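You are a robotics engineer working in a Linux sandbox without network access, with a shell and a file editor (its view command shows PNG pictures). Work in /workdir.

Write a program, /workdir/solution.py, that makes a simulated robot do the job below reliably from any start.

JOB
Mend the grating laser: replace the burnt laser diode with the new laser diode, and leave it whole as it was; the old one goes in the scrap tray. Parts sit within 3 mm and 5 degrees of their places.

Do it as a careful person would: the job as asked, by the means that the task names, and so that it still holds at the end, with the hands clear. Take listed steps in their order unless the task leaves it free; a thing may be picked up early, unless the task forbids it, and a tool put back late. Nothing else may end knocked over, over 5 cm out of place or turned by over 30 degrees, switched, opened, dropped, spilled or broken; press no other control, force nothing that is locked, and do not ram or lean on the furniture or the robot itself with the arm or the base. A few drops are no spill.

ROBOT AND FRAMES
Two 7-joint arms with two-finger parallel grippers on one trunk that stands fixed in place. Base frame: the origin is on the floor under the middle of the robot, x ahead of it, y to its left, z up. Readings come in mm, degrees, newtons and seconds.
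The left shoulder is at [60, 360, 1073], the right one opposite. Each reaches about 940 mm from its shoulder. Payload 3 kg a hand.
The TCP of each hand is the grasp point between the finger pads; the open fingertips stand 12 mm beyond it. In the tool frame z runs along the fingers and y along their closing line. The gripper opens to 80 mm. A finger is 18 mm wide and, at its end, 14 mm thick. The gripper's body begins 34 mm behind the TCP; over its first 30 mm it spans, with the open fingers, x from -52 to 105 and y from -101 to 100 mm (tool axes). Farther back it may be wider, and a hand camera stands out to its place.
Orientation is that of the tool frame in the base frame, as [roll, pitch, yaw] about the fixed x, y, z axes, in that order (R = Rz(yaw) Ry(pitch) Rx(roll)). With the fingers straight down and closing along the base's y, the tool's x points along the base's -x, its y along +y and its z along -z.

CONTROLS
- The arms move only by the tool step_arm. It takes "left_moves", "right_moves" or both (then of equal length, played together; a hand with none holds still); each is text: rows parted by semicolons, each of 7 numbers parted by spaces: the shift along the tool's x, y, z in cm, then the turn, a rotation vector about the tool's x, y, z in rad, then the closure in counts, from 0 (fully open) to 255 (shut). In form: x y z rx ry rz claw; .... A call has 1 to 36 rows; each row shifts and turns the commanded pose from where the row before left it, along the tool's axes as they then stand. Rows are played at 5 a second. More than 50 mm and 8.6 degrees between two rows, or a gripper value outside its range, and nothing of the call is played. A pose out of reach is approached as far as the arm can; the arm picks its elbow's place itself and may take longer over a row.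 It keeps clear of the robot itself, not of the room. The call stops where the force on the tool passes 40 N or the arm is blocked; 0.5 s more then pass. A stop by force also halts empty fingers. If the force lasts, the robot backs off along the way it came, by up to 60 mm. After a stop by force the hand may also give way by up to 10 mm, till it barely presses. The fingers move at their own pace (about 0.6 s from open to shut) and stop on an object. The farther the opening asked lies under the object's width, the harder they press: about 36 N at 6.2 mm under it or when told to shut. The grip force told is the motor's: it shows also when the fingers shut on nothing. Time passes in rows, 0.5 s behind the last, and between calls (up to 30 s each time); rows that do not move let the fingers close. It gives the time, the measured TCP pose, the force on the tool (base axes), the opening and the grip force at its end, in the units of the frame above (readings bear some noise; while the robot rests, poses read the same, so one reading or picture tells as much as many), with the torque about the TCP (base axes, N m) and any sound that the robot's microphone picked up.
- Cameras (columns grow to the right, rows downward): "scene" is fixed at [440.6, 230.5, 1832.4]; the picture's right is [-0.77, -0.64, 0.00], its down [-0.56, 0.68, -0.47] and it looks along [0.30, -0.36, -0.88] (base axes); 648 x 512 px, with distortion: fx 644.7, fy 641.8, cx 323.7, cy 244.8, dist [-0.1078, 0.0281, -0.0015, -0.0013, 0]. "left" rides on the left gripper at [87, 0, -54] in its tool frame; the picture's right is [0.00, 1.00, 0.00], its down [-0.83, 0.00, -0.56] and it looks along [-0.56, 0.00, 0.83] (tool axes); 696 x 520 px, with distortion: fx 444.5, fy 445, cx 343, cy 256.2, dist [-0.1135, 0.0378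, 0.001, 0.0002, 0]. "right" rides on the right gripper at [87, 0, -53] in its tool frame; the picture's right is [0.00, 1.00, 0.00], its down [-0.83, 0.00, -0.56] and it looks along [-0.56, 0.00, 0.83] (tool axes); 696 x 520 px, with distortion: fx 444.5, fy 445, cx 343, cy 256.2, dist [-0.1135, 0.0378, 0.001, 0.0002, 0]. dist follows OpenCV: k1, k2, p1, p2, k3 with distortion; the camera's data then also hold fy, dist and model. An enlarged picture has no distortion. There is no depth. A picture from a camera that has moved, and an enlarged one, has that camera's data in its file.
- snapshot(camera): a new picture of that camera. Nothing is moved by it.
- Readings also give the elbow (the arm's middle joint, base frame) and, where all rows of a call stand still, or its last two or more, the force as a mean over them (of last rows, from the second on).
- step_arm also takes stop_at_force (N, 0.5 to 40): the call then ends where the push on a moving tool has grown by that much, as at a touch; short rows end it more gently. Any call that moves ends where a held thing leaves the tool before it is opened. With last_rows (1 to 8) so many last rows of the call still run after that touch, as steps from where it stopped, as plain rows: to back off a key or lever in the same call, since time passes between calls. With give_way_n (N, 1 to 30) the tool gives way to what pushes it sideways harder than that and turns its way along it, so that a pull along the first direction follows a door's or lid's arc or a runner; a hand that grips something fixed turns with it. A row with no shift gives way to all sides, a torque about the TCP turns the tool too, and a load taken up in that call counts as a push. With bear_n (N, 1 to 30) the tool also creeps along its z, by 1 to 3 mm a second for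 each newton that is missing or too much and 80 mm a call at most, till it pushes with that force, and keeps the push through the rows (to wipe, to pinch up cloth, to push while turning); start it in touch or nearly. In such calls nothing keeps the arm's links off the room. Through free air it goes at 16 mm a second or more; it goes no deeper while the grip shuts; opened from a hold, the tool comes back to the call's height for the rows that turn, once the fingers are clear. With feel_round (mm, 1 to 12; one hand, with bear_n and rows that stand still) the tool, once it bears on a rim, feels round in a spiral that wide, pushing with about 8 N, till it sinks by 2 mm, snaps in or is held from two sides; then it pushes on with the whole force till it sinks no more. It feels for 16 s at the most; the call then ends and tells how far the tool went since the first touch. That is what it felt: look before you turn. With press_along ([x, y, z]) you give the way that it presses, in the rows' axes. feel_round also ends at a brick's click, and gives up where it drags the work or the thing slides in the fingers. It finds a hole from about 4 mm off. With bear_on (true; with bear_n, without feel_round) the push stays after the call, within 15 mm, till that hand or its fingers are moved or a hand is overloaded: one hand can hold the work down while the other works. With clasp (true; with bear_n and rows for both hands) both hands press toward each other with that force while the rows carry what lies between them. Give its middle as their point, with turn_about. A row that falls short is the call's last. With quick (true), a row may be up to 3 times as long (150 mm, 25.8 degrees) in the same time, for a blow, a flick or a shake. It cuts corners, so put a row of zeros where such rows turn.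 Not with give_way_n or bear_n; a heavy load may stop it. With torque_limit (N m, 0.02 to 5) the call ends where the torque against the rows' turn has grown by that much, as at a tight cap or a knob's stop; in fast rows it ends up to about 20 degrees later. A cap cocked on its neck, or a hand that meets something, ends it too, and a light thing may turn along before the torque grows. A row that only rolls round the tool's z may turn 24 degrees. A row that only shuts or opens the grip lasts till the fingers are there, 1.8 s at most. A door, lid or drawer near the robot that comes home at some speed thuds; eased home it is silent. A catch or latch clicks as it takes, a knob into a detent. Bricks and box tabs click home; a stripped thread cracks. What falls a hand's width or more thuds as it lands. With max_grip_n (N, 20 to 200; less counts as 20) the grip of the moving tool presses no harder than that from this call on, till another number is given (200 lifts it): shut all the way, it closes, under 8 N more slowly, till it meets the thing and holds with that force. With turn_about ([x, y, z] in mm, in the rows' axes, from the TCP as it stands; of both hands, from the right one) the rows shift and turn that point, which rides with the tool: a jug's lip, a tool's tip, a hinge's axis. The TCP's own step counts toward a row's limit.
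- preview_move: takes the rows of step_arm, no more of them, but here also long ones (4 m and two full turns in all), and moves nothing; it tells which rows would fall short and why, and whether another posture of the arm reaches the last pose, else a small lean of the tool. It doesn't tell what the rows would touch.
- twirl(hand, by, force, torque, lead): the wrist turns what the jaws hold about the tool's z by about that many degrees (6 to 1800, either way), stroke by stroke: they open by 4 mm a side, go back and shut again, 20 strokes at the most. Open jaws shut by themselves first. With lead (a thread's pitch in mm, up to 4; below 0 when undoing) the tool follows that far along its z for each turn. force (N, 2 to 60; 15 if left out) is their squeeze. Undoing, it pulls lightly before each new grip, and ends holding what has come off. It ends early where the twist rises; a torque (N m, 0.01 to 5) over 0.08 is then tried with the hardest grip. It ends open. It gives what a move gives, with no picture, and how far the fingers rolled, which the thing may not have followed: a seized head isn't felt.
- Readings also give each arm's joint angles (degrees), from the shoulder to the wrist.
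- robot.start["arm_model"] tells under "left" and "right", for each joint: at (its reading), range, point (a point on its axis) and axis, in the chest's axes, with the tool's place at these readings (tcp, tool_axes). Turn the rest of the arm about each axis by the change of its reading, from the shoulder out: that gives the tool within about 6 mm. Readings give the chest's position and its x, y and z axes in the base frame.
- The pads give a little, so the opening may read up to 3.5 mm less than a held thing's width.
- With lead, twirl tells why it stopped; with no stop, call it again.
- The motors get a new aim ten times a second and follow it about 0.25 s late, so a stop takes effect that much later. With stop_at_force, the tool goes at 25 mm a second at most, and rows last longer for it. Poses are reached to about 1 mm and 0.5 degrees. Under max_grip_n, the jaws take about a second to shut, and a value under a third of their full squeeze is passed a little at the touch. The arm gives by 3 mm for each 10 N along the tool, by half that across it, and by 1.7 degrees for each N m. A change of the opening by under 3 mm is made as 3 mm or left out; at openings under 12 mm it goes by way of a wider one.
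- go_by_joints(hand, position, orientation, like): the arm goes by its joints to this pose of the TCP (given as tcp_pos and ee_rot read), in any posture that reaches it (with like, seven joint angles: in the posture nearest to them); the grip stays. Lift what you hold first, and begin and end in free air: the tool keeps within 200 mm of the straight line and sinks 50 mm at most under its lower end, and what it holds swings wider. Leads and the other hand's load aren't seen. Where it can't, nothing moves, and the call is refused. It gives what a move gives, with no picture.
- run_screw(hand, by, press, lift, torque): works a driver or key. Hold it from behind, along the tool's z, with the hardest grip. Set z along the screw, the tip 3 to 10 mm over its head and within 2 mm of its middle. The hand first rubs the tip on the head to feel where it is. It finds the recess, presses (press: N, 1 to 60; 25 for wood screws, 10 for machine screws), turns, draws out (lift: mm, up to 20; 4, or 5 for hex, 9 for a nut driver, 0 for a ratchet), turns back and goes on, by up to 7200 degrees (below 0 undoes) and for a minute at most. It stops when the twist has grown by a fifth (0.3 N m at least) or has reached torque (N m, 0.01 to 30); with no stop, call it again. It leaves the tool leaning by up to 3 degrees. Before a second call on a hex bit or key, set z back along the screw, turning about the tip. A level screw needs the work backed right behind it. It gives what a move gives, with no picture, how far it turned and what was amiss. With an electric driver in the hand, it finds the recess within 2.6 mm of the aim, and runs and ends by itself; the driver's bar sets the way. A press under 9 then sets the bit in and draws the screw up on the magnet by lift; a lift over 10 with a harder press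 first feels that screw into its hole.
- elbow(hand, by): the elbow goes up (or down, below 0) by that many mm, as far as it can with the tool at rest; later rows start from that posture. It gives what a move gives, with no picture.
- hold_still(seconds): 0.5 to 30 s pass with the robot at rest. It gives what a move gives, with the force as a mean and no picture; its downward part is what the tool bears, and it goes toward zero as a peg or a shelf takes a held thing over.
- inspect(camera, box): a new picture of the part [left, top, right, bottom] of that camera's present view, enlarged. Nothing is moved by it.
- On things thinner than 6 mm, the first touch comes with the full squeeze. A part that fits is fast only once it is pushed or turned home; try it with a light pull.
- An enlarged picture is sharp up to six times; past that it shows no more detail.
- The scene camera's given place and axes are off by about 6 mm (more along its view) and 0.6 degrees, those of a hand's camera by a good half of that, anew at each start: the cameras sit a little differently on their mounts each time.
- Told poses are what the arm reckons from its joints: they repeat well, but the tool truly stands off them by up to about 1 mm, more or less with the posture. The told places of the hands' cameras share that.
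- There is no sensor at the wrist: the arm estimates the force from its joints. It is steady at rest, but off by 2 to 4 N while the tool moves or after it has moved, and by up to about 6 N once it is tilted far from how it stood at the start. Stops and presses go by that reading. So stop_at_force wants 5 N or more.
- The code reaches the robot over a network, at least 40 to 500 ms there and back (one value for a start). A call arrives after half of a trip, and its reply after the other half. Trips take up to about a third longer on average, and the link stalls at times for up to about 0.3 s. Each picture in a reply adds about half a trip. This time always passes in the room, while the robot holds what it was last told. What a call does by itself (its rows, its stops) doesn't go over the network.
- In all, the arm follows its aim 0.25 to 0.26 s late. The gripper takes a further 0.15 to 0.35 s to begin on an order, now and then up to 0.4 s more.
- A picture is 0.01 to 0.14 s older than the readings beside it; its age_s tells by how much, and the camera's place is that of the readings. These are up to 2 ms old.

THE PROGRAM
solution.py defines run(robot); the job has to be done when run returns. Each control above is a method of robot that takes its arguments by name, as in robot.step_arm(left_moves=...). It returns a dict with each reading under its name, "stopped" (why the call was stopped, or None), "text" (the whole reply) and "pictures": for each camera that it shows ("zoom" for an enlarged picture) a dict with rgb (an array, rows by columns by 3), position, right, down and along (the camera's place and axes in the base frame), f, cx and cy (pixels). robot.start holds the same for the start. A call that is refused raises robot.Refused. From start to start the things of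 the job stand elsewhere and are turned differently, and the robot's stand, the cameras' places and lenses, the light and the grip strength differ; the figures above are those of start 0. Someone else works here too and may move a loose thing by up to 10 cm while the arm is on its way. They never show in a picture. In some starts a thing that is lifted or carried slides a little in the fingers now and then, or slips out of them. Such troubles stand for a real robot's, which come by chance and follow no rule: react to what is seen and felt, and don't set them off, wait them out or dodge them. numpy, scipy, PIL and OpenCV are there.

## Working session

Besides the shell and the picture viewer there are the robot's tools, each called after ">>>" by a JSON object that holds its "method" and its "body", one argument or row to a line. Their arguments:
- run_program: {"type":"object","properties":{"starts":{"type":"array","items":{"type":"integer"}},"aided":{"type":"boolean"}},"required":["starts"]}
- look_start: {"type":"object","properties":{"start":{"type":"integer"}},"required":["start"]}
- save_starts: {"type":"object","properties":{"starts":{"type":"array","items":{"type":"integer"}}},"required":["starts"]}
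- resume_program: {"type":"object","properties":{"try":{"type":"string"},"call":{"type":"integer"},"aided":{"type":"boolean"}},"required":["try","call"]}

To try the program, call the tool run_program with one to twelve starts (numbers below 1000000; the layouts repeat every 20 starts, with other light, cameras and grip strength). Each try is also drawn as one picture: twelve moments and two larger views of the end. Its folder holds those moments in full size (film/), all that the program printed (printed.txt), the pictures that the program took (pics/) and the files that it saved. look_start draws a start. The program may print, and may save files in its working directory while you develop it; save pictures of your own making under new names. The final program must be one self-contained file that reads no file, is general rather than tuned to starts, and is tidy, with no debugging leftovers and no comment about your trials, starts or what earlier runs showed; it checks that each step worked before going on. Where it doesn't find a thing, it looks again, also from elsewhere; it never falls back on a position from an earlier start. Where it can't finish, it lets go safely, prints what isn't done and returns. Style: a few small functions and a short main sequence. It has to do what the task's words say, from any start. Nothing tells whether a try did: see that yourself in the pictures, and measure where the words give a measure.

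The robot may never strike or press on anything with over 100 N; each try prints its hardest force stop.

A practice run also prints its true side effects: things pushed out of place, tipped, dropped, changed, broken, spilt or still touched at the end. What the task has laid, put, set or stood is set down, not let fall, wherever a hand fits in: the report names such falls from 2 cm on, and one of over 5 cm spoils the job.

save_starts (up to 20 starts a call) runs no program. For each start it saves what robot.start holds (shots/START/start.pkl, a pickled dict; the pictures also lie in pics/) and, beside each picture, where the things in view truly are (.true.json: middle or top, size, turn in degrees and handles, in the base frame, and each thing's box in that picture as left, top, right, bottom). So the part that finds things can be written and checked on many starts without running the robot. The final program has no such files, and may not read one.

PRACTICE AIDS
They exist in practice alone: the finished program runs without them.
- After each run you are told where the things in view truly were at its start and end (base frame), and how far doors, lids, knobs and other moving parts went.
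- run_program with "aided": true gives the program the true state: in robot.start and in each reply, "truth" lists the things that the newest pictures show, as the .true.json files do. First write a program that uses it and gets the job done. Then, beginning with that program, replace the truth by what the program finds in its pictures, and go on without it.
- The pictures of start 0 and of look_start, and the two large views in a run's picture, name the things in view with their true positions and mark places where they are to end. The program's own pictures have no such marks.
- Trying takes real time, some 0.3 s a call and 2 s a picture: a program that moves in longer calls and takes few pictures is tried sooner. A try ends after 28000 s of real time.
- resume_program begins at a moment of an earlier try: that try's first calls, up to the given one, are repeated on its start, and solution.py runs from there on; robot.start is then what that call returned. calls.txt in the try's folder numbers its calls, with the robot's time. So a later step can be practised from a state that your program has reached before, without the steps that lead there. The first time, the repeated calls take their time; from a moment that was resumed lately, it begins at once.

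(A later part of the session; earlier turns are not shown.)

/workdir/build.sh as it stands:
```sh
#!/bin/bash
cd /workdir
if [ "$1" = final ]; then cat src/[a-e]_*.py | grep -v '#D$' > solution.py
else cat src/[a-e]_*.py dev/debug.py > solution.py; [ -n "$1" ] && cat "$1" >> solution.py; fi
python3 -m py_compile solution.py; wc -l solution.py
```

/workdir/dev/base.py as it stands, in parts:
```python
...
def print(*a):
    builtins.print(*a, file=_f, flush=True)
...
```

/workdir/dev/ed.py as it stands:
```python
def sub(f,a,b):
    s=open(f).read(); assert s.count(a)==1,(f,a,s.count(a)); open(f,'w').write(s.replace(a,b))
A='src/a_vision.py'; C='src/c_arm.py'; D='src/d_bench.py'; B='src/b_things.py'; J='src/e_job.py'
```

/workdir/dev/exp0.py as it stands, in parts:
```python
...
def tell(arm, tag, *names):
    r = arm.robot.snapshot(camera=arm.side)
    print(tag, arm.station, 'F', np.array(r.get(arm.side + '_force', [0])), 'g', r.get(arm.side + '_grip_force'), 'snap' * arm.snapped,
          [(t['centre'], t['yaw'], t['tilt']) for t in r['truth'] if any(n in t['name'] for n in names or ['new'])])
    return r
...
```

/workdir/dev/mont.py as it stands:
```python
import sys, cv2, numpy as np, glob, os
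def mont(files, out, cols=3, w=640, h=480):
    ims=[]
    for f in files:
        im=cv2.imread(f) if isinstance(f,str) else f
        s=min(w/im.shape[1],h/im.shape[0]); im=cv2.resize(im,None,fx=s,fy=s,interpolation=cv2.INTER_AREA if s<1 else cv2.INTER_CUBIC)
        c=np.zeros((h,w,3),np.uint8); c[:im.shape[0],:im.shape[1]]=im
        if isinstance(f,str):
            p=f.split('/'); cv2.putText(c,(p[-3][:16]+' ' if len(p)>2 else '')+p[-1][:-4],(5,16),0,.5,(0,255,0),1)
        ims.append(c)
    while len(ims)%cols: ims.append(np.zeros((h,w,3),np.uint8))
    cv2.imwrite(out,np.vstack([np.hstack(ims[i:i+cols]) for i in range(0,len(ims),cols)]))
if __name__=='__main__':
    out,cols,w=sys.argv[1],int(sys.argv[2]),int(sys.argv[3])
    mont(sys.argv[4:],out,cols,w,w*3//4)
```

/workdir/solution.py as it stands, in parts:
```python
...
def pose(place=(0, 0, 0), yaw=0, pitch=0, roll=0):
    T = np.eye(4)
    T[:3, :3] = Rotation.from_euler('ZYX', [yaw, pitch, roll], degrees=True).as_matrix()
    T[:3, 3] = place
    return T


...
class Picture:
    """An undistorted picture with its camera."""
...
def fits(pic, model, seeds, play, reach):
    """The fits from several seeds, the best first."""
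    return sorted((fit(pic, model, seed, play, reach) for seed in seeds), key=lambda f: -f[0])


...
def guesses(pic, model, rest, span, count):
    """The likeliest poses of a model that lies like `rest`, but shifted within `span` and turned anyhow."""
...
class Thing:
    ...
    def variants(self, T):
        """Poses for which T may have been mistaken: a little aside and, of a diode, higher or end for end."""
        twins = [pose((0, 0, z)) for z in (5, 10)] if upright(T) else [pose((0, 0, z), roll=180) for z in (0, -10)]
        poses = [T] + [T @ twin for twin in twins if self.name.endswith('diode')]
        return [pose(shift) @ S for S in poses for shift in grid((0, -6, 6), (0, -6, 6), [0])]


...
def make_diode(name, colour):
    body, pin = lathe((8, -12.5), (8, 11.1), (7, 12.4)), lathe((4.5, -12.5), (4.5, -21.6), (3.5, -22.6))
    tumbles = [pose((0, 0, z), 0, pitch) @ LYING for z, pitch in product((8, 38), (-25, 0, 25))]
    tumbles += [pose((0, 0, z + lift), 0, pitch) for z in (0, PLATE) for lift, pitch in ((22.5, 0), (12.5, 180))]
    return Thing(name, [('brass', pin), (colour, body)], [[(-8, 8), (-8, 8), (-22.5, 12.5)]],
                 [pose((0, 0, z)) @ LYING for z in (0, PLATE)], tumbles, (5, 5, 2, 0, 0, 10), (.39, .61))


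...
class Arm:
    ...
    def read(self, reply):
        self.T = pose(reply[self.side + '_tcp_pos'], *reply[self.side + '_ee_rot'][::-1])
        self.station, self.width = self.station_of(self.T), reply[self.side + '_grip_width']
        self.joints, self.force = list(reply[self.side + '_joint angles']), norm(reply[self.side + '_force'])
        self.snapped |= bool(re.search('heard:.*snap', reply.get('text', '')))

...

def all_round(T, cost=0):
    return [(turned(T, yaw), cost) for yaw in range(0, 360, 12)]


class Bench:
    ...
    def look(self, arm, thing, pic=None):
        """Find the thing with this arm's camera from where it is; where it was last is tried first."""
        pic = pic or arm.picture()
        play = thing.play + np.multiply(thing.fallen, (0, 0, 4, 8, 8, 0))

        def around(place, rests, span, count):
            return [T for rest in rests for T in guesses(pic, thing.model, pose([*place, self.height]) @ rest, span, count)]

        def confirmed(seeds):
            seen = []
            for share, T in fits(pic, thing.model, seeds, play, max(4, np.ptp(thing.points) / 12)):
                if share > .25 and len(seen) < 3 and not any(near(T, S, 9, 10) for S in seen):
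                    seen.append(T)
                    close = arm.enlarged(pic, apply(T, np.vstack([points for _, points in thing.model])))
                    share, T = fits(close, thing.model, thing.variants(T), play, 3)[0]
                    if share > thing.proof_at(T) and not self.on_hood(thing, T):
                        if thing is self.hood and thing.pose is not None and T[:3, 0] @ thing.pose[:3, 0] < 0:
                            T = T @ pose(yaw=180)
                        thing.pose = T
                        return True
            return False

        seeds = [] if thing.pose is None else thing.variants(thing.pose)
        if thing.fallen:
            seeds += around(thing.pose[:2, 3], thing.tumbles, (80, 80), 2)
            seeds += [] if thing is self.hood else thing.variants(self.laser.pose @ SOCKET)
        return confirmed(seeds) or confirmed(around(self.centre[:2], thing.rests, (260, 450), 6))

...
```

View /workdir/runs/029_start62/film.png

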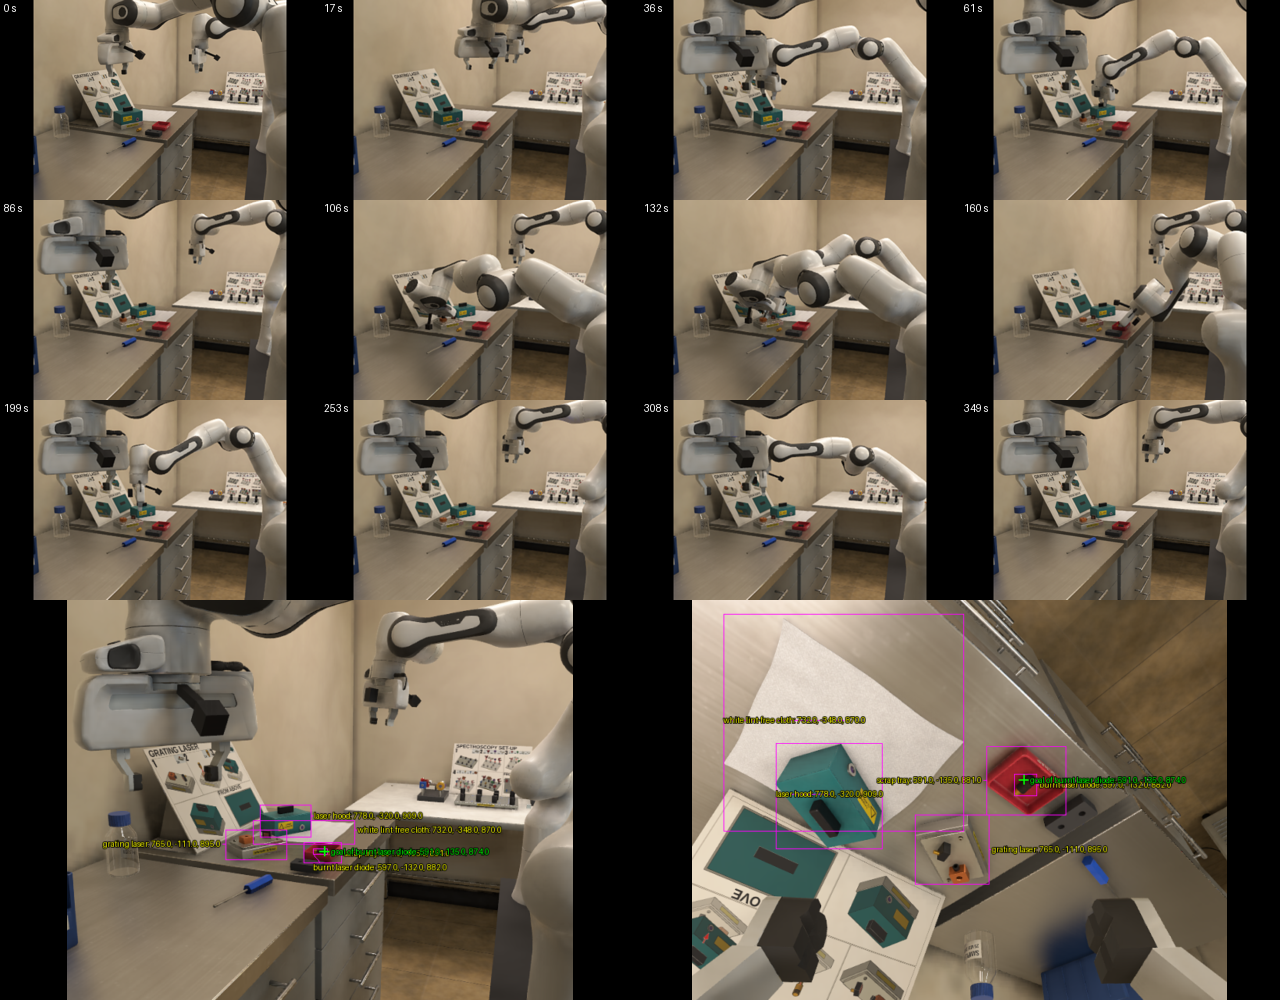

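```bash
cd /workdir && ls runs/029_start62/pics | grep png | tr '\n' ' ' | cut -c1-1800; cat runs/029_start62/printed.txt; cp solution.py /tmp/final_029.py; ./build.sh; cat dev/log.sh; cat dev/exp0.py | head -60
```

```text
000_left.png 000_right.png 000_scene.png 004_right.png 005_left.png 006_right.png 007_zoom.png 012_right.png 013_zoom.png 014_zoom.png 015_zoom.png 016_left.png 018_right.png 019_zoom.png 024_right.png 032_right.png 038_right.png 047_right.png 048_zoom.png 049_right.png 050_zoom.png 051_right.png 052_zoom.png 053_right.png 054_zoom.png 055_zoom.png 063_left.png 064_zoom.png 065_zoom.png 092_left.png 093_zoom.png 094_left.png 095_zoom.png 101_left.png 102_zoom.png 103_left.png 104_zoom.png 110_right.png 111_zoom.png 112_right.png 113_zoom.png 114_zoom.png 118_right.png 119_zoom.png 120_zoom.png 125_right.png 126_zoom.png 139_right.png 140_zoom.png 141_right.png 142_zoom.png 143_zoom.png 145_zoom.png 147_left.png 148_zoom.png 149_zoom.png 153_right.png 154_zoom.png 155_zoom.png 158_right.png 159_zoom.png 160_right.png 161_zoom.png 163_right.png 164_zoom.png 167_right.png 168_zoom.png 169_right.png 170_zoom.png 173_right.png 174_zoom.png 176_right.png 177_zoom.png 178_right.png 180_zoom.png 182_right.png 183_zoom.png 
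fit_new_diode: the right hand did not get through: stopped in row 5 (right hand): the held thing left the tool; the commanded pose is now the measured
fit_new_diode: the new diode left the fingers
fit_new_diode: the new diode is out of reach
fit_new_diode: the new diode is out of reach
fit_new_diode: the new diode is out of reach
fit_new_diode: the new diode is out of reach
Not done: fitting the new diode, putting the hood back
1243 solution.py
#!/bin/bash
# usage: log.sh run_start [from-regex] [a]  (a = also moves)
f=runs/$1/debug.txt
if [ "$3" = a ]; then sed -n "/${2:-STEP}/,\$p" $f; else sed -n "/${2:-STEP}/,\$p" $f | grep -E '^\[|heard|stopped|Trouble|Error' | grep -vE 'as much as was asked.*[^p]$'; fi | sed -E "s/stopped in row ([0-9]+) \((left|right) hand\): the force on the tool changed.*was asked;.{0,200}(heard.*)?$/TOUCH\1 \3/; s/\{'stop_at_force': ([0-9]+)\}/sf\1/; s/ z \[(-?0\.0), (-?0\.0), 1\.0\]//; s/ tyaw/ ty/; s/ tilt 0//; s/shot0?/s/; s/  +/ /g; s/\[ /[/g" | cut -c1-${W:-170}

class _R:
    def __init__(s, robot):
        s.robot, s.Refused = robot, robot.Refused
        s.start = dict(robot.start)
        s.start.update({'chest position': [0, 0, 1073.], 'arm_model': {'left': {'point': [[60, 360, 0]]}, 'right': {'point': [[60, -360, 0]]}}})
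    def __getattr__(s, n): return getattr(s.robot, n)
def tell(arm, tag, *names):
    r = arm.robot.snapshot(camera=arm.side)
    print(tag, arm.station, 'F', np.array(r.get(arm.side + '_force', [0])), 'g', r.get(arm.side + '_grip_force'), 'snap' * arm.snapped,
          [(t['centre'], t['yaw'], t['tilt']) for t in r['truth'] if any(n in t['name'] for n in names or ['new'])])
    return r
def run(robot):
    robot = _Spy(_R(robot))
    try: exp(robot, Arm(robot, 'right'), Arm(robot, 'left'))
    except Exception: print(traceback.format_exc()[-600:])
    pickle.dump(_SHOTS, open('shots.pkl', 'wb'))
```

>>> {"method": "run_program", "body": {
  "starts": [62],
  "aided": true
}}

```text
start 62: the program ran to its end; ended at 422 s after 184 calls; force stops 0; side effects: none; picture: runs/030_start62/film.png
truly, at the start (base frame, mm): grating laser middle [765.0, -111.0, 895.0], turned -121.0 degrees; laser hood middle [764.0, -111.0, 932.0], turned -121.0 degrees; new laser diode middle [675.0, -48.0, 878.0], turned -6.0 degrees; ecdl scrap top [591.0, -135.0, 874.0], turned -90.0 degrees; ball driver middle [647.0, 163.0, 881.0], turned 80.0 degrees; scrap tray middle [591.0, -135.0, 881.0], turned -90.0 degrees; diode holder middle [590.0, -32.0, 879.0], turned -90.0 degrees; cap middle [970.0, 150.0, 999.0], turned 0.0 degrees; white lint-free cloth middle [732.0, -348.0, 871.0], its own corners [[615.0, -479.0, 874.0], [854.0, -467.0, 871.0], [844.0, -225.0, 871.0], [605.0, -237.0, 871.0]], 100% lying open; lab bottle middle [970.0, 150.0, 938.0], turned 0.0 degrees
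truly, at the end (base frame, mm): grating laser middle [764.0, -112.0, 895.0], turned -118.0 degrees; laser hood middle [763.0, -111.0, 932.0], turned -119.0 degrees; new laser diode middle [779.0, -85.0, 924.0], turned 140.0 degrees; burnt laser diode middle [595.0, -134.0, 882.0], turned 84.0 degrees; ecdl scrap top [591.0, -135.0, 874.0], turned -90.0 degrees; scrap tray middle [591.0, -135.0, 881.0], turned -90.0 degrees; white lint-free cloth middle [732.0, -348.0, 871.0], its own corners [[615.0, -479.0, 874.0], [854.0, -467.0, 871.0], [844.0, -225.0, 871.0], [605.0, -237.0, 871.0]], 100% lying open
truly, parts that move: top tool cabinet drawer slides from 0 (shut) to 445 (open) mm: 0 at the start, 0 to 0 on the way, 0 at the end; second tool cabinet drawer slides from 0 (shut) to 445 (open) mm: 0 at the start, 0 to 0 on the way, 0 at the end; top optics cabinet drawer slides from 0 (shut) to 445 (open) mm: 0 at the start, 0 to 0 on the way, 0 at the end; third tool cabinet drawer slides from 0 (shut) to 445 (open) mm: 0 at the start, 0 to 0 on the way, 0 at the end
open_laser: the hood left the fingers
The laser is mended.
```

```bash
cd /workdir && P=runs/029_start62/pics && python3 dev/mont.py /tmp/m.png 3 520 $P/125_right.png $P/139_right.png $P/141_right.png $P/145_zoom.png $P/147_left.png $P/153_right.png; cat $P/125_right.json | head -c 900; echo; cut -c1-150 runs/029_start62/calls.txt | sed -n 1,3p; W=200 dev/log.sh 030_start62 open_laser | head -40
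```

```text
{"position": [759.7, -56.3, 997.9], "right": [-0.1085, -0.9941, 0.0032], "down": [-0.8245, 0.0918, 0.5584], "along": [-0.5554, 0.058, -0.8296], "f": 444.5, "cx": 343.0, "cy": 256.2, "fy": 445.0, "dist": [-0.1135, 0.0378, 0.001, 0.0002, 0], "model": "radial", "age_s": 0.041}
1 3.1 s step_arm
2 6.2 s step_arm
3 6.4 s snapshot
[13] STEP open_laser 0 
[15] look right hood 0.75 0.80 [761.5 -113.4 895.2] yaw -121.4 ERR [-2.5 -2.4 1.7] ty -121.0 s08
[16] way hood right 10.6 [761.6 -113.4 967.2 58.6 0. 0. ] 32 19 
[19] look right hood 0.80 0.80 [764. -113. 894.4] yaw -121.4 z [-0.001, -0.006, 1.0] ERR [-0.1 -2.3 0.9] ty -121.0 s09
[20] way hood right 13.2 [763.9 -113.4 966.4 58.6 0.3 0.1] 32 19 
[24] take hood short 0.1 width 13.6 
[25] grip hood 0.62 [-1.3 -0.3 -0.5] yaw -0.1 z [-0.003, 0.004, 1.0] ERR [0.7 -1. 0.4] ty -121.0 s10
 <27> r t 52.2 n 7 [763.5 -114. 1018.7] [-179.6 0.5 -121.4] F [0.1 -0.6 0.1] w 0.0 J [18 40 2 68 -1 72 -39] stopped in row 5 (right hand): the held thing left the tool; the commanded pose is now the m
[27] TROUBLE the hood left the fingers 
[29] STEP open_laser 1 
[31] look right hood 0.72 0.81 [762.5 -112.4 894.4] yaw 58.3 z [-0.002, -0.001, 1.0] ERR [-1.6 -1.4 0.9] ty -122.0 s11
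[32] way hood right 10.6 [762.4 -112.5 966.4 58.3 0.1 -0. ] 32 19 
[34] look right hood 0.80 0.80 [763.7 -112.8 894.5] yaw -121.8 z [-0.001, -0.007, 1.0] ERR [-0.4 -2.1 1. ] ty -122.0 s12
[35] way hood right 13.2 [763.6 -113.3 966.4 58.2 0.4 0.2] 32 19 
[39] take hood short 0.1 width 13.6 
[40] grip hood 0.64 [-0.9 -0. -0.5] yaw -0.0 z [-0.006, 0.001, 1.0] ERR [0.5 -1.4 -0.5] ty -122.0 s13
[42] carry hood 13.2 [763.9 -323.2 943.2 58.3 0.4 -0.1] 
[44] grip hood 0.64 [0.6 -0.2 -0.3] yaw -0.0 z [-0.004, -0.001, 1.0] ERR [0.6 -1.6 -0.4] ty -122.0 s14
[46] lay hood short -0.3 
[52] look right laser 0.84 0.83 [764.8 -110.2 870. ] yaw -121.5 ERR [-0.2 0.8 -0. ] ty -121.0 s15
[52] seat [1.5 0.9 23.9] yaw -0.1 
[52] STEP scrap_burnt_diode 0 
[54] look right scrap tray 0.86 0.77 [591.7 -130.7 867. ] yaw 89.9 ERR [0.7 4.3 -3. ] ty -90.0 s16
[54] in socket burnt diode [0. 0. 0.] 
[56] look right laser 0.86 0.83 [765.8 -109.4 869. ] yaw -121.4 ERR [0.8 1.6 -1. ] ty -121.0 s17
[58] look right burnt diode 0.60 0.71 [780.3 -85. 929. ] yaw -121.9 ERR [-0.7 1. -0. ] ty -121.0 s18
[59] look right laser 0.84 0.83 [766.8 -108.5 868. ] yaw -121.4 ERR [1.8 2.5 -2. ] ty -121.0 s19
[59] in socket burnt diode [2.9 -0.7 2.3] 
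[61] way burnt diode left 2.5 [779.8 -77.5 934. -85.9 50. 0. ] 25 81 
[65] look left burnt diode 0.70 0.62 [780.3 -84. 928.2] yaw -117.4 ERR [-0.7 2. -0.8] ty -121.0 s20
[66] look left laser 0.64 0.67 [764.8 -110.3 868.9] yaw -121.4 ERR [-0.2 0.7 -1.1] ty -121.0 s21
[68] way burnt diode left 5.5 [780.8 -76.5 933.2 -93.4 50. 0. ] 25 79 
[72] take burnt diode short -0.2 width 14.7 
[76] hold right 7.8 [784.9 -127.3 913.8 58.6 30. 0. ] short 1.5 
 <78> l t 169.8 n 15 [781.3 -76.3 963.1] [-179.7 49.9 86.8] F [0.4 1.6 -1.7] w 14.7 J [19 59 9 53 47 59 -93] heard: pop
[83] carry burnt diode 8.7 [586.8 -130.2 887.4 -186.1 -40. 0. ] 
[86] grip burnt diode 0.88 [0.7 -0.6 0.6] yaw 0.0 z [-0.009, 0.003, 1.0] ERR [0.2 0.7 1.1] ty 85.0 tilt 89 s22
[88] look left scrap tray 0.82 0.81 [591. -134.4 871.3] yaw 90.0 ERR [-0. 0.6 1.3] ty -90.0 s23
[90] lay burnt diode short -0.0 
[94] look left scrap tray 0.77 0.77 [590.6 -134.3 871.3] yaw 90.1 ERR [-0.4 0.7 1.3] ty -90.0 s24
```

View /tmp/m.png

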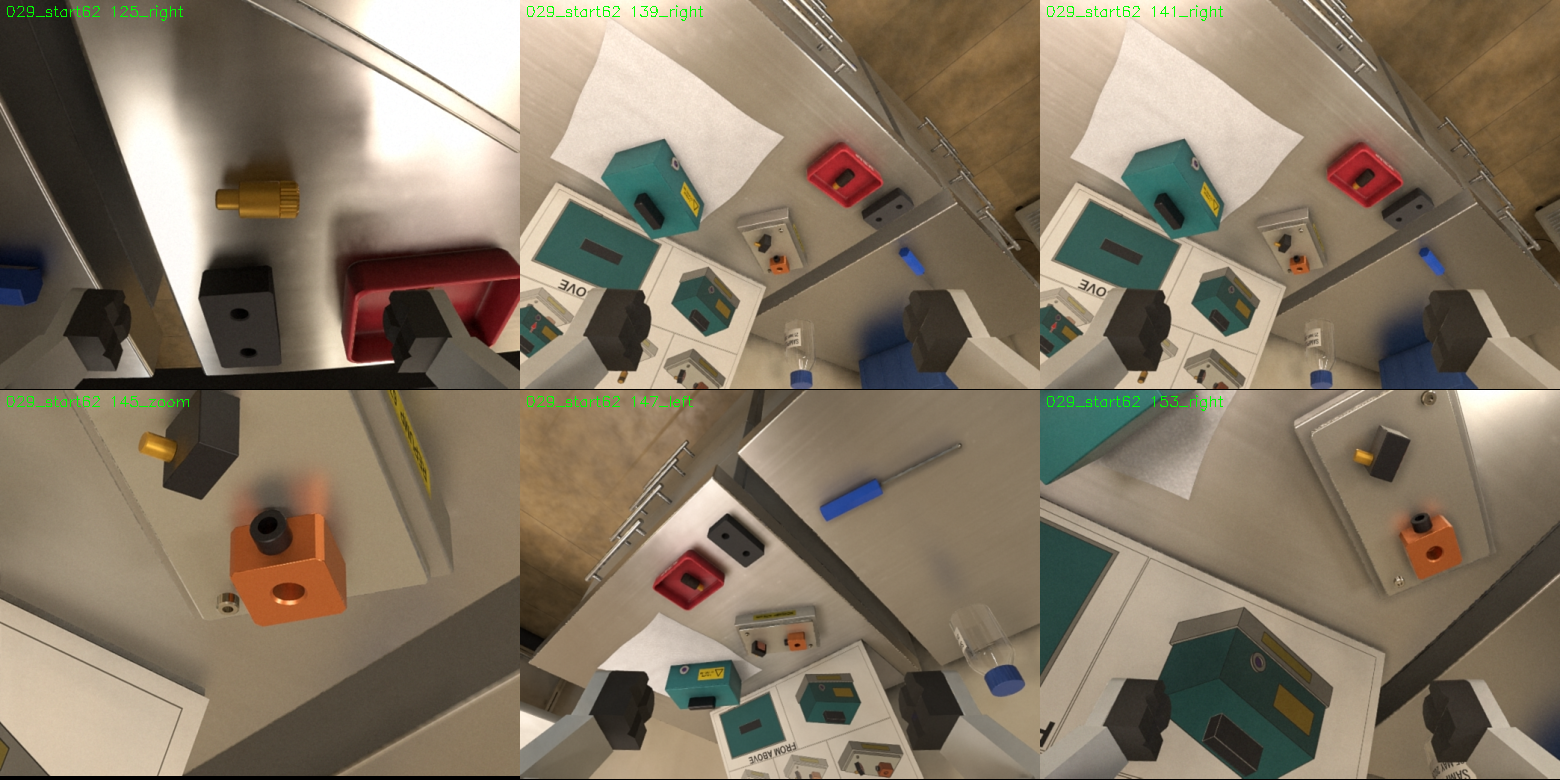

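```bash
cd /workdir && P=runs/029_start62/pics && python3 dev/mont.py /tmp/m.png 4 390 $P/142_zoom.png $P/143_zoom.png $P/148_zoom.png $P/149_zoom.png $P/154_zoom.png $P/155_zoom.png $P/161_zoom.png $P/164_zoom.png; grep -h "left the tool" runs/02[678]_start*/debug.txt runs/030*/debug.txt | grep '<' | cut -c1-170; cat dev/replay.py | head -50
```

```text
    <29> r t 51.1 n 7 [ 743.1  -79.4 1026.3] [-179.3    0.2  -86.3] F [-0.6  0.2  0.4] w 0.0 J [ 21  37   2  71  -2  71 -71]  stopped in row 7 (right hand): the held thin
    <157> r t 301.3 n 5 [ 764.4 -325.2  962.6] [ 180.     0.1 -121. ] F [-0.3 -0.3 -0.3] w 0.0 J [ 16  35 -16  86  11  60 -62]  stopped in row 5 (right hand): the held th
    <169> r t 340.3 n 16 [ 814.2 -331.2 1025.4] [179.9  19.5 -86. ] F [ 0.5 -0.3 -0.3] w 0.0 J [-14  46  20  60   6  77 -95]  stopped in row 5 (right hand): the held thin
    <28> r t 62.6 n 13 [ 775.2 -170.8  981.4] [-179.7   19.9  -93.2] F [-0.5  1.   0.6] w 0.0 J [  4  37   9  81  16  58 -84]  stopped in row 9 (right hand): the held thi
    <65> l t 123.1 n 15 [748.9  -8.8 964.4] [179.9  50.1  94.3] F [-1.2 -0.1  1.3] w 0.0 J [  20   41    1   82   62   51 -104]  stopped in row 15 (left hand): the held t
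    <159> r t 310.5 n 5 [ 567.6 -231.   905.9] [-180.   -39.9 -133.1] F [1.3 0.6 0.6] w 0.0 J [ 16  29   6 102 -19  86 -18]  stopped in row 5 (right hand): the held thing
    <207> r t 396.6 n 5 [ 771.9 -276.5  964.4] [-179.5   10.   -74.2] F [ 0.9  0.3 -0.1] w 0.0 J [-20  41  33  81 -12  64 -94]  stopped in row 5 (right hand): the held th
    <27> r t 55.0 n 7 [ 731.1  -51.4 1026.5] [-179.9   -0.2  -92.7] F [ 0.5 -1.3 -1.2] w 0.0 J [ 22  38   4  70  -3  72 -61]  stopped in row 6 (right hand): the held thin
    <112> r t 199.3 n 22 [ 637.7 -114.3  917.8] [180.    0.1 -85.9] F [ 0.4  1.6 -1.6] w 0.0 J [  3  26  22 109 -12  47 -63]  stopped in row 4 (right hand): the held thin
    <136> r t 245.0 n 5 [630.2 -93.  903.3] [-179.8    2.9  -80.5] F [1.2 1.4 0. ] w 0.0 J [ -7  30  34 110 -19  46 -63]  stopped in row 5 (right hand): the held thing le
    <27> r t 52.2 n 7 [ 763.5 -114.  1018.7] [-179.6    0.5 -121.4] F [ 0.1 -0.6  0.1] w 0.0 J [ 18  40   2  68  -1  72 -39]  stopped in row 5 (right hand): the held thin
exec(open('/workdir/dev/offplan.py').read().split("if __name__")[0])
np.set_printoptions(precision=1)
def load(f):
    d=json.load(open(f[:-4]+'.json')); d['rgb']=cv2.imread(f)[:,:,::-1].copy(); return d
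def views(b,run):
    """survey views: the lookout pictures of a run"""
    del b.roughness; b.clutter=np.zeros((0,3)); b.views=[]
    cells = b.centre + grid(range(-300, 300, 6), range(-500, 500, 6), [12])
    pads={m[0]:np.array(m[1].split(),float) for m in re.findall(r'pads (\w+) \S+ \[(.*?)\]',open(f'/workdir/runs/{run}/debug.txt').read())}
    for side in ('right','left'):
        fs=sorted(glob.glob(f'/workdir/runs/{run}/pics/0[0-3]*_{side}.png'))[1:]
        w=Picture(load(fs[0])).white
        ax=np.array([[0,1,0],[-.8307,0,-.5567],[-.5567,0,.8307]])
        f=fs[2] if side=='right' else fs[1]
        pic=Picture(load(f),w,ax@pads[side])
        smooth = cv2.GaussianBlur(pic.tone, (0, 0), 1.5)
        b.views.append((pic, norm(cv2.morphologyEx(smooth, cv2.MORPH_GRADIENT, np.ones((3, 3))), axis=2)))
        c=cells[pic.at(pic.mask('blue'), cells) > 0] + (0, 0, 12); b.clutter=np.vstack([b.clutter,c])
```

View /tmp/m.png

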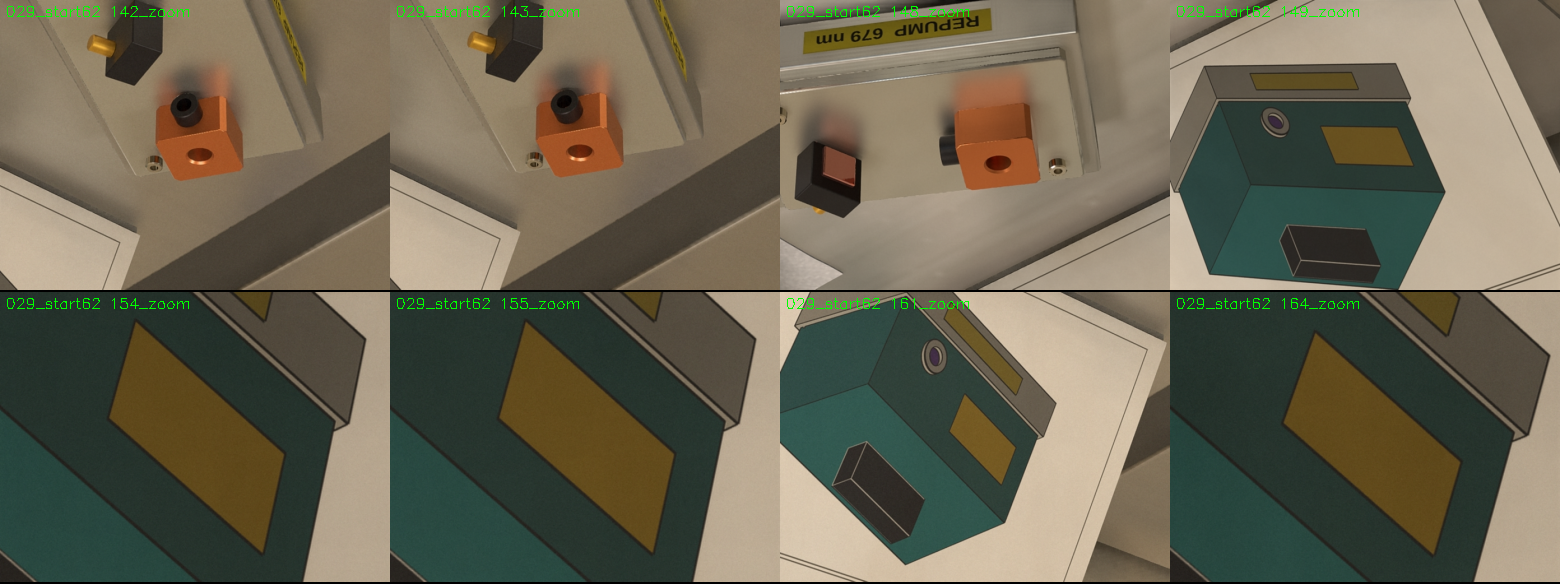

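```bash
cd /workdir && cat dev/exp1.py | head -30; cat > /tmp/e1.py <<'EOF'
def exp(robot, r, l):
    s = robot.start
    print({k: s[k] for k in s if k.startswith('right') and 'joint' not in k}, s.get('stopped'), s['t'])
    for i in range(4):
        tell(r, 'now')
        x = robot.hold_still(seconds=.5)
        print(x['t'], x['right_grip_width'], x['right_grip_force'], [t for t in x['text'].split('\n') if 'heard' in t])
EOF
cat dev/exp0.py /tmp/e1.py > /tmp/e.py; ./build.sh /tmp/e.py
```

```text
# resume helper: a bench whose laser comes from the truth
import inspect as _inspect
def resumed(robot):
    bench = Bench(robot)
    for a in bench.arms:
        a.posture = [6.7, -18.5, 8.4, 128.0, 2.8, 70.3, 13.7] if a.side == 'left' else [18.5, -17.4, 9.1, 114.8, 2.8, 82.4, 26.7]
        a.opening = 80
        robot.snapshot(camera=a.side)
    t = _TRUTH['grating laser']
    bench.laser.pose = pose([*t['centre'][:2], 870], t['yaw'])
    bench.centre = bench.laser.pose[:3, 3] - (50, 0, 0)
    bench.home = bench.laser.pose @ COVER
    for arm in bench.arms:
        bench.park(arm); arm.calibrate()
        pic = arm.picture()
        smooth = cv2.GaussianBlur(pic.tone, (0, 0), 1.5)
        bench.views.append((pic, norm(cv2.morphologyEx(smooth, cv2.MORPH_GRADIENT, np.ones((3, 3))), axis=2)))
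        for thing in (bench.tray, bench.holder, bench.hood):
            if thing.pose is None: bench.look(arm, thing, pic)
    return bench
1267 solution.py
```

>>> {"method": "resume_program", "body": {
  "try": "029_start62",
  "call": 108,
  "aided": true
}}

```text
start 62: the program ran to its end; ended at 228 s after 8 calls; force stops 0; side effects: ecdl diode on the floor; picture: runs/031_start62/film.png
truly, at the start (base frame, mm): grating laser middle [765.0, -111.0, 895.0], turned -121.0 degrees; laser hood middle [764.0, -111.0, 932.0], turned -121.0 degrees; new laser diode middle [675.0, -48.0, 878.0], turned -6.0 degrees; ecdl scrap top [591.0, -135.0, 874.0], turned -90.0 degrees; ball driver middle [647.0, 163.0, 881.0], turned 80.0 degrees; scrap tray middle [591.0, -135.0, 881.0], turned -90.0 degrees; diode holder middle [590.0, -32.0, 879.0], turned -90.0 degrees; cap middle [970.0, 150.0, 999.0], turned 0.0 degrees; white lint-free cloth middle [732.0, -348.0, 871.0], its own corners [[615.0, -479.0, 874.0], [854.0, -467.0, 871.0], [844.0, -225.0, 871.0], [605.0, -237.0, 871.0]], 100% lying open; lab bottle middle [970.0, 150.0, 938.0], turned 0.0 degrees
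truly, at the end (base frame, mm): grating laser middle [765.0, -111.0, 895.0], turned -121.0 degrees; laser hood middle [778.0, -320.0, 909.0], turned -121.0 degrees; new laser diode middle [641.0, 568.0, 8.0], turned -12.0 degrees; burnt laser diode middle [597.0, -132.0, 882.0], turned 96.0 degrees; ecdl scrap top [591.0, -135.0, 874.0], turned -90.0 degrees; diode holder middle [590.0, -32.0, 879.0], turned -90.0 degrees; scrap tray middle [591.0, -135.0, 881.0], turned -90.0 degrees; ball driver middle [647.0, 163.0, 881.0], turned 80.0 degrees; white lint-free cloth middle [732.0, -348.0, 870.0], its own corners [[615.0, -479.0, 874.0], [854.0, -467.0, 871.0], [844.0, -225.0, 871.0], [605.0, -237.0, 871.0]], 100% lying open; top tool cabinet drawer middle [732.0, -290.0, 744.0], slid to 0.0 (shut 0.0, open 445.0); laser leaflet middle [986.0, -234.0, 1003.0], turned -90.0 degrees; second tool cabinet drawer middle [732.0, -290.0, 609.0], slid to 0.0 (shut 0.0, open 445.0); lab bottle middle [970.0, 150.0, 938.0], turned 0.0 degrees; cap middle [970.0, 150.0, 999.0], turned 0.0 degrees
truly, parts that move: top tool cabinet drawer slides from 0 (shut) to 445 (open) mm: 0 at the start, 0 to 0 on the way, 0 at the end; second tool cabinet drawer slides from 0 (shut) to 445 (open) mm: 0 at the start, 0 to 0 on the way, 0 at the end; top optics cabinet drawer slides from 0 (shut) to 445 (open) mm: 0 at the start, 0 to 0 on the way, 0 at the end
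{'right_tcp_pos': [663.9, -79.5, 919.6], 'right_ee_rot': [-179.5, -0.2, -25.0], 'right_force': [1.8, 2.1, 0.6], 'right_wrist_torque': [-0.49, -0.02, 0.27], 'right_grip_width': 17.8, 'right_grip_force': 0.0, 'right_elbow': [295.9, -328.1, 1296.0]} stopped in row 5 (right hand): the held thing left the tool; the commanded pose is now the measured one 221.6
now [663.9 -79.5 919.6 155.   -0.2  -0.5] F [0] g None  [([716.0, 24.0, 852.0], 162.0, 78)]
223.1 0.0 35.4 ['heard: thud, thud, thud']
now [663.9 -79.5 919.6 155.   -0.2  -0.5] F [0] g None  [([645.0, 567.0, 8.0], -12.0, 90)]
224.7 0.0 35.3 []
now [663.9 -79.5 919.6 155.   -0.2  -0.5] F [0] g None  [([641.0, 568.0, 8.0], -12.0, 90)]
226.2 0.0 34.8 []
now [663.9 -79.5 919.6 155.   -0.2  -0.5] F [0] g None  [([641.0, 568.0, 8.0], -12.0, 90)]
227.7 0.0 35.0 []
```

```bash
cd /workdir && export OMP_NUM_THREADS=1 OPENBLAS_NUM_THREADS=1; ./build.sh final; sed -n 1,60p dev/offplan.py | cut -c1-200 | head -40; cat > /tmp/ghost.py <<'EOF'
import sys, glob, json, re
sys.path.insert(0, '/workdir')
exec(open('/workdir/solution.py').read())
np.set_printoptions(precision=0, suppress=True)
def load(f):
    d=json.load(open(f[:-4]+'.json')); d['rgb']=cv2.imread(f)[:,:,::-1].copy(); return d
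new=make_diode('new diode','brass')
P='/workdir/runs/029_start62/pics/'
for f,z in (('147_left','149_zoom'),('153_right','154_zoom'),('160_right','161_zoom')):
    w=Picture(load(P+'016_left.png' if 'left' in f else P+'012_right.png')).white
    pic=Picture(load(P+f+'.png'),w)
    seeds=[T for rest in new.rests for T in guesses(pic,new.model,pose([715,-111,870])@rest,(260,450),6)]
    close=Picture(load(P+z+'.png'),w)
    for s,T in fits(pic,new.model,seeds,new.play+np.array((0,0,4,8,8,0)),4)[:3]:
        s2,T2=fits(close,new.model,new.variants(T),new.play+np.array((0,0,4,8,8,0)),3)[0]
        print(f,round(s,2),T[:3,3],round(s2,2),T2[:3,3])
EOF
python3 /tmp/ghost.py
```

```text
1174 solution.py
exec(open('/workdir/dev/vis.py').read())
np.set_printoptions(precision=0)
VERB[0]=False
def place(arm,st,w=80):
    arm.station=np.array(st,float); arm.T=tool(st); arm.width=w
def setup(st):
    rb=Fake(st); b=Bench(rb); Tr=truth(st); P=lambda n,z:pose([*Tr[n]['centre'][:2],z],Tr[n]['yaw']) if n in Tr else None
    b.laser.pose=P('grating laser',870); b.hood.pose=b.laser.pose@pose((0,0,24)); b.tray.pose=P('scrap tray',870); b.holder.pose=P('diode holder',870)
    b.centre=b.laser.pose[:3,3]-(50,0,0)
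    for a in b.arms: place(a,b.post(a,'lookout'))
    ly=b.laser.pose[1,3]
    b.roughness=lambda T,r: 0.02 if T[1,3]<ly-100 else .3
    if 'ball driver' in Tr:
        b.clutter=apply(P('ball driver',870),shell([[(-85,-15),(-11,11),(20,24)]]))
    return b,Tr
LAST={}
def note(*a,shot=None): LAST[a[0]]=a
def desc(w): return 'NONE' if not w else f'{w[0].side[0]} e{LAST["way"][3]} y{w[3][3]:.0f} l{w[3][4]:.0f} t{w[3][5]:.0f} o{w[2]}'
def check(b,D,tag):
    t=time.time()
    spots=hood_spots(b); w=b.plan(b.hood,HOOD_GRIPS,spots,-9); out=f'{tag:2} hood {desc(w)}'
    b.hood.pose=b.best(w[0],spots,w[1],30,b.obstacles(w[0],b.hood),b.hood)[2] if w else spots[0][0]
    b.burnt.pose=b.laser.pose@SOCKET
    places={arm:hold_spots(b,b.other(arm)) for arm in b.arms}
    w=b.plan(b.burnt,SLANTED_GRIPS,tray_spots(b),-9,lambda arm,st: best_hold(b,arm,st,places[arm])[0])
    if w:
        e,h=best_hold(b,w[0],w[3],places[w[0]])
        pts=np.vstack([hand_points(tool(raised(w[3],z)),15) for z in range(-12,31,6)])
        out+=f' | burnt {desc(w)} hold e{e:.1f} y{h[3]:.0f} l{h[4]:.0f} {apply(inv(b.laser.pose),h[:3])[:2]} gap {gap(tool(h),np.vstack([HAND,fingers(0)]),pts):.0f} {time.time()-t:.0f}s'
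    else: out+=f' | NO PULL {[len(p) for p in places.values()]}'
    b.burnt.pose=None
    for T in D:
        b.new.pose=T; w=b.plan(b.new,SLANTED_GRIPS,socket_spots(b),4)
        if w: out+=f' | direct {desc(w)}'
        else:
            sp=regrip_spots(b); w=b.plan(b.new,FLAT_GRIPS,sp,-9); out+=f' | stage {desc(w)}'
    print(out,f'{time.time()-t:.0f}s',flush=True)
if __name__=='__main__':
  for st in map(int,sys.argv[1:]) if sys.argv[1:] else range(20):
    b,Tr=setup(st); d=Tr['new laser diode']
147_left 0.42 [ 969. -116.  907.] 0.58 [ 959. -118.  911.]
147_left 0.38 [ 969. -116.  907.] 0.64 [ 960. -119.  910.]
147_left 0.38 [ 969. -115.  907.] 0.56 [ 961. -119.  909.]
153_right 0.52 [779. -54. 880.] 0 [779. -54. 880.]
153_right 0.52 [779. -54. 880.] 0 [779. -54. 880.]
153_right 0.4 [960. -81. 907.] 0.25 [954. -84. 913.]
160_right 0.35 [485. 223. 905.] 0 [485. 223. 905.]
160_right 0.3 [969. -72. 907.] 0.59 [969. -66. 912.]
160_right 0.3 [969. -71. 909.] 0.62 [966. -68. 914.]
```

```bash
cd /workdir && cat > /tmp/p.py <<'EOF'
exec(open('dev/ed.py').read())
sub(D, "thing.rests, (260, 450), 6))", "thing.rests, SPAN, 6))")
sub(D, """

def all_round(T, cost=0):""", """SPAN = (205, 450)  # of the free bench top about its centre; the leaflet with its drawings of the parts lies beyond


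def all_round(T, cost=0):""")
EOF
python3 /tmp/p.py && ./build.sh && grep -n -B3 -A4 "^SPAN" solution.py
```

```text
1244 solution.py
538-
539-# Stations of the left hand from the bench's centre, 'aside' from its shoulder. The right one's are mirrored.
540-POSTS = {'lookout': (-210, 230, 330, -42, 8), 'overhead': (-90, 60, 260, -15, 0), 'aside': (450, 180, 110, -30, 0)}
541:SPAN = (205, 450)  # of the free bench top about its centre; the leaflet with its drawings of the parts lies beyond
542-
543-
544-def all_round(T, cost=0):
545-    return [(turned(T, yaw), cost) for yaw in range(0, 360, 12)]
```

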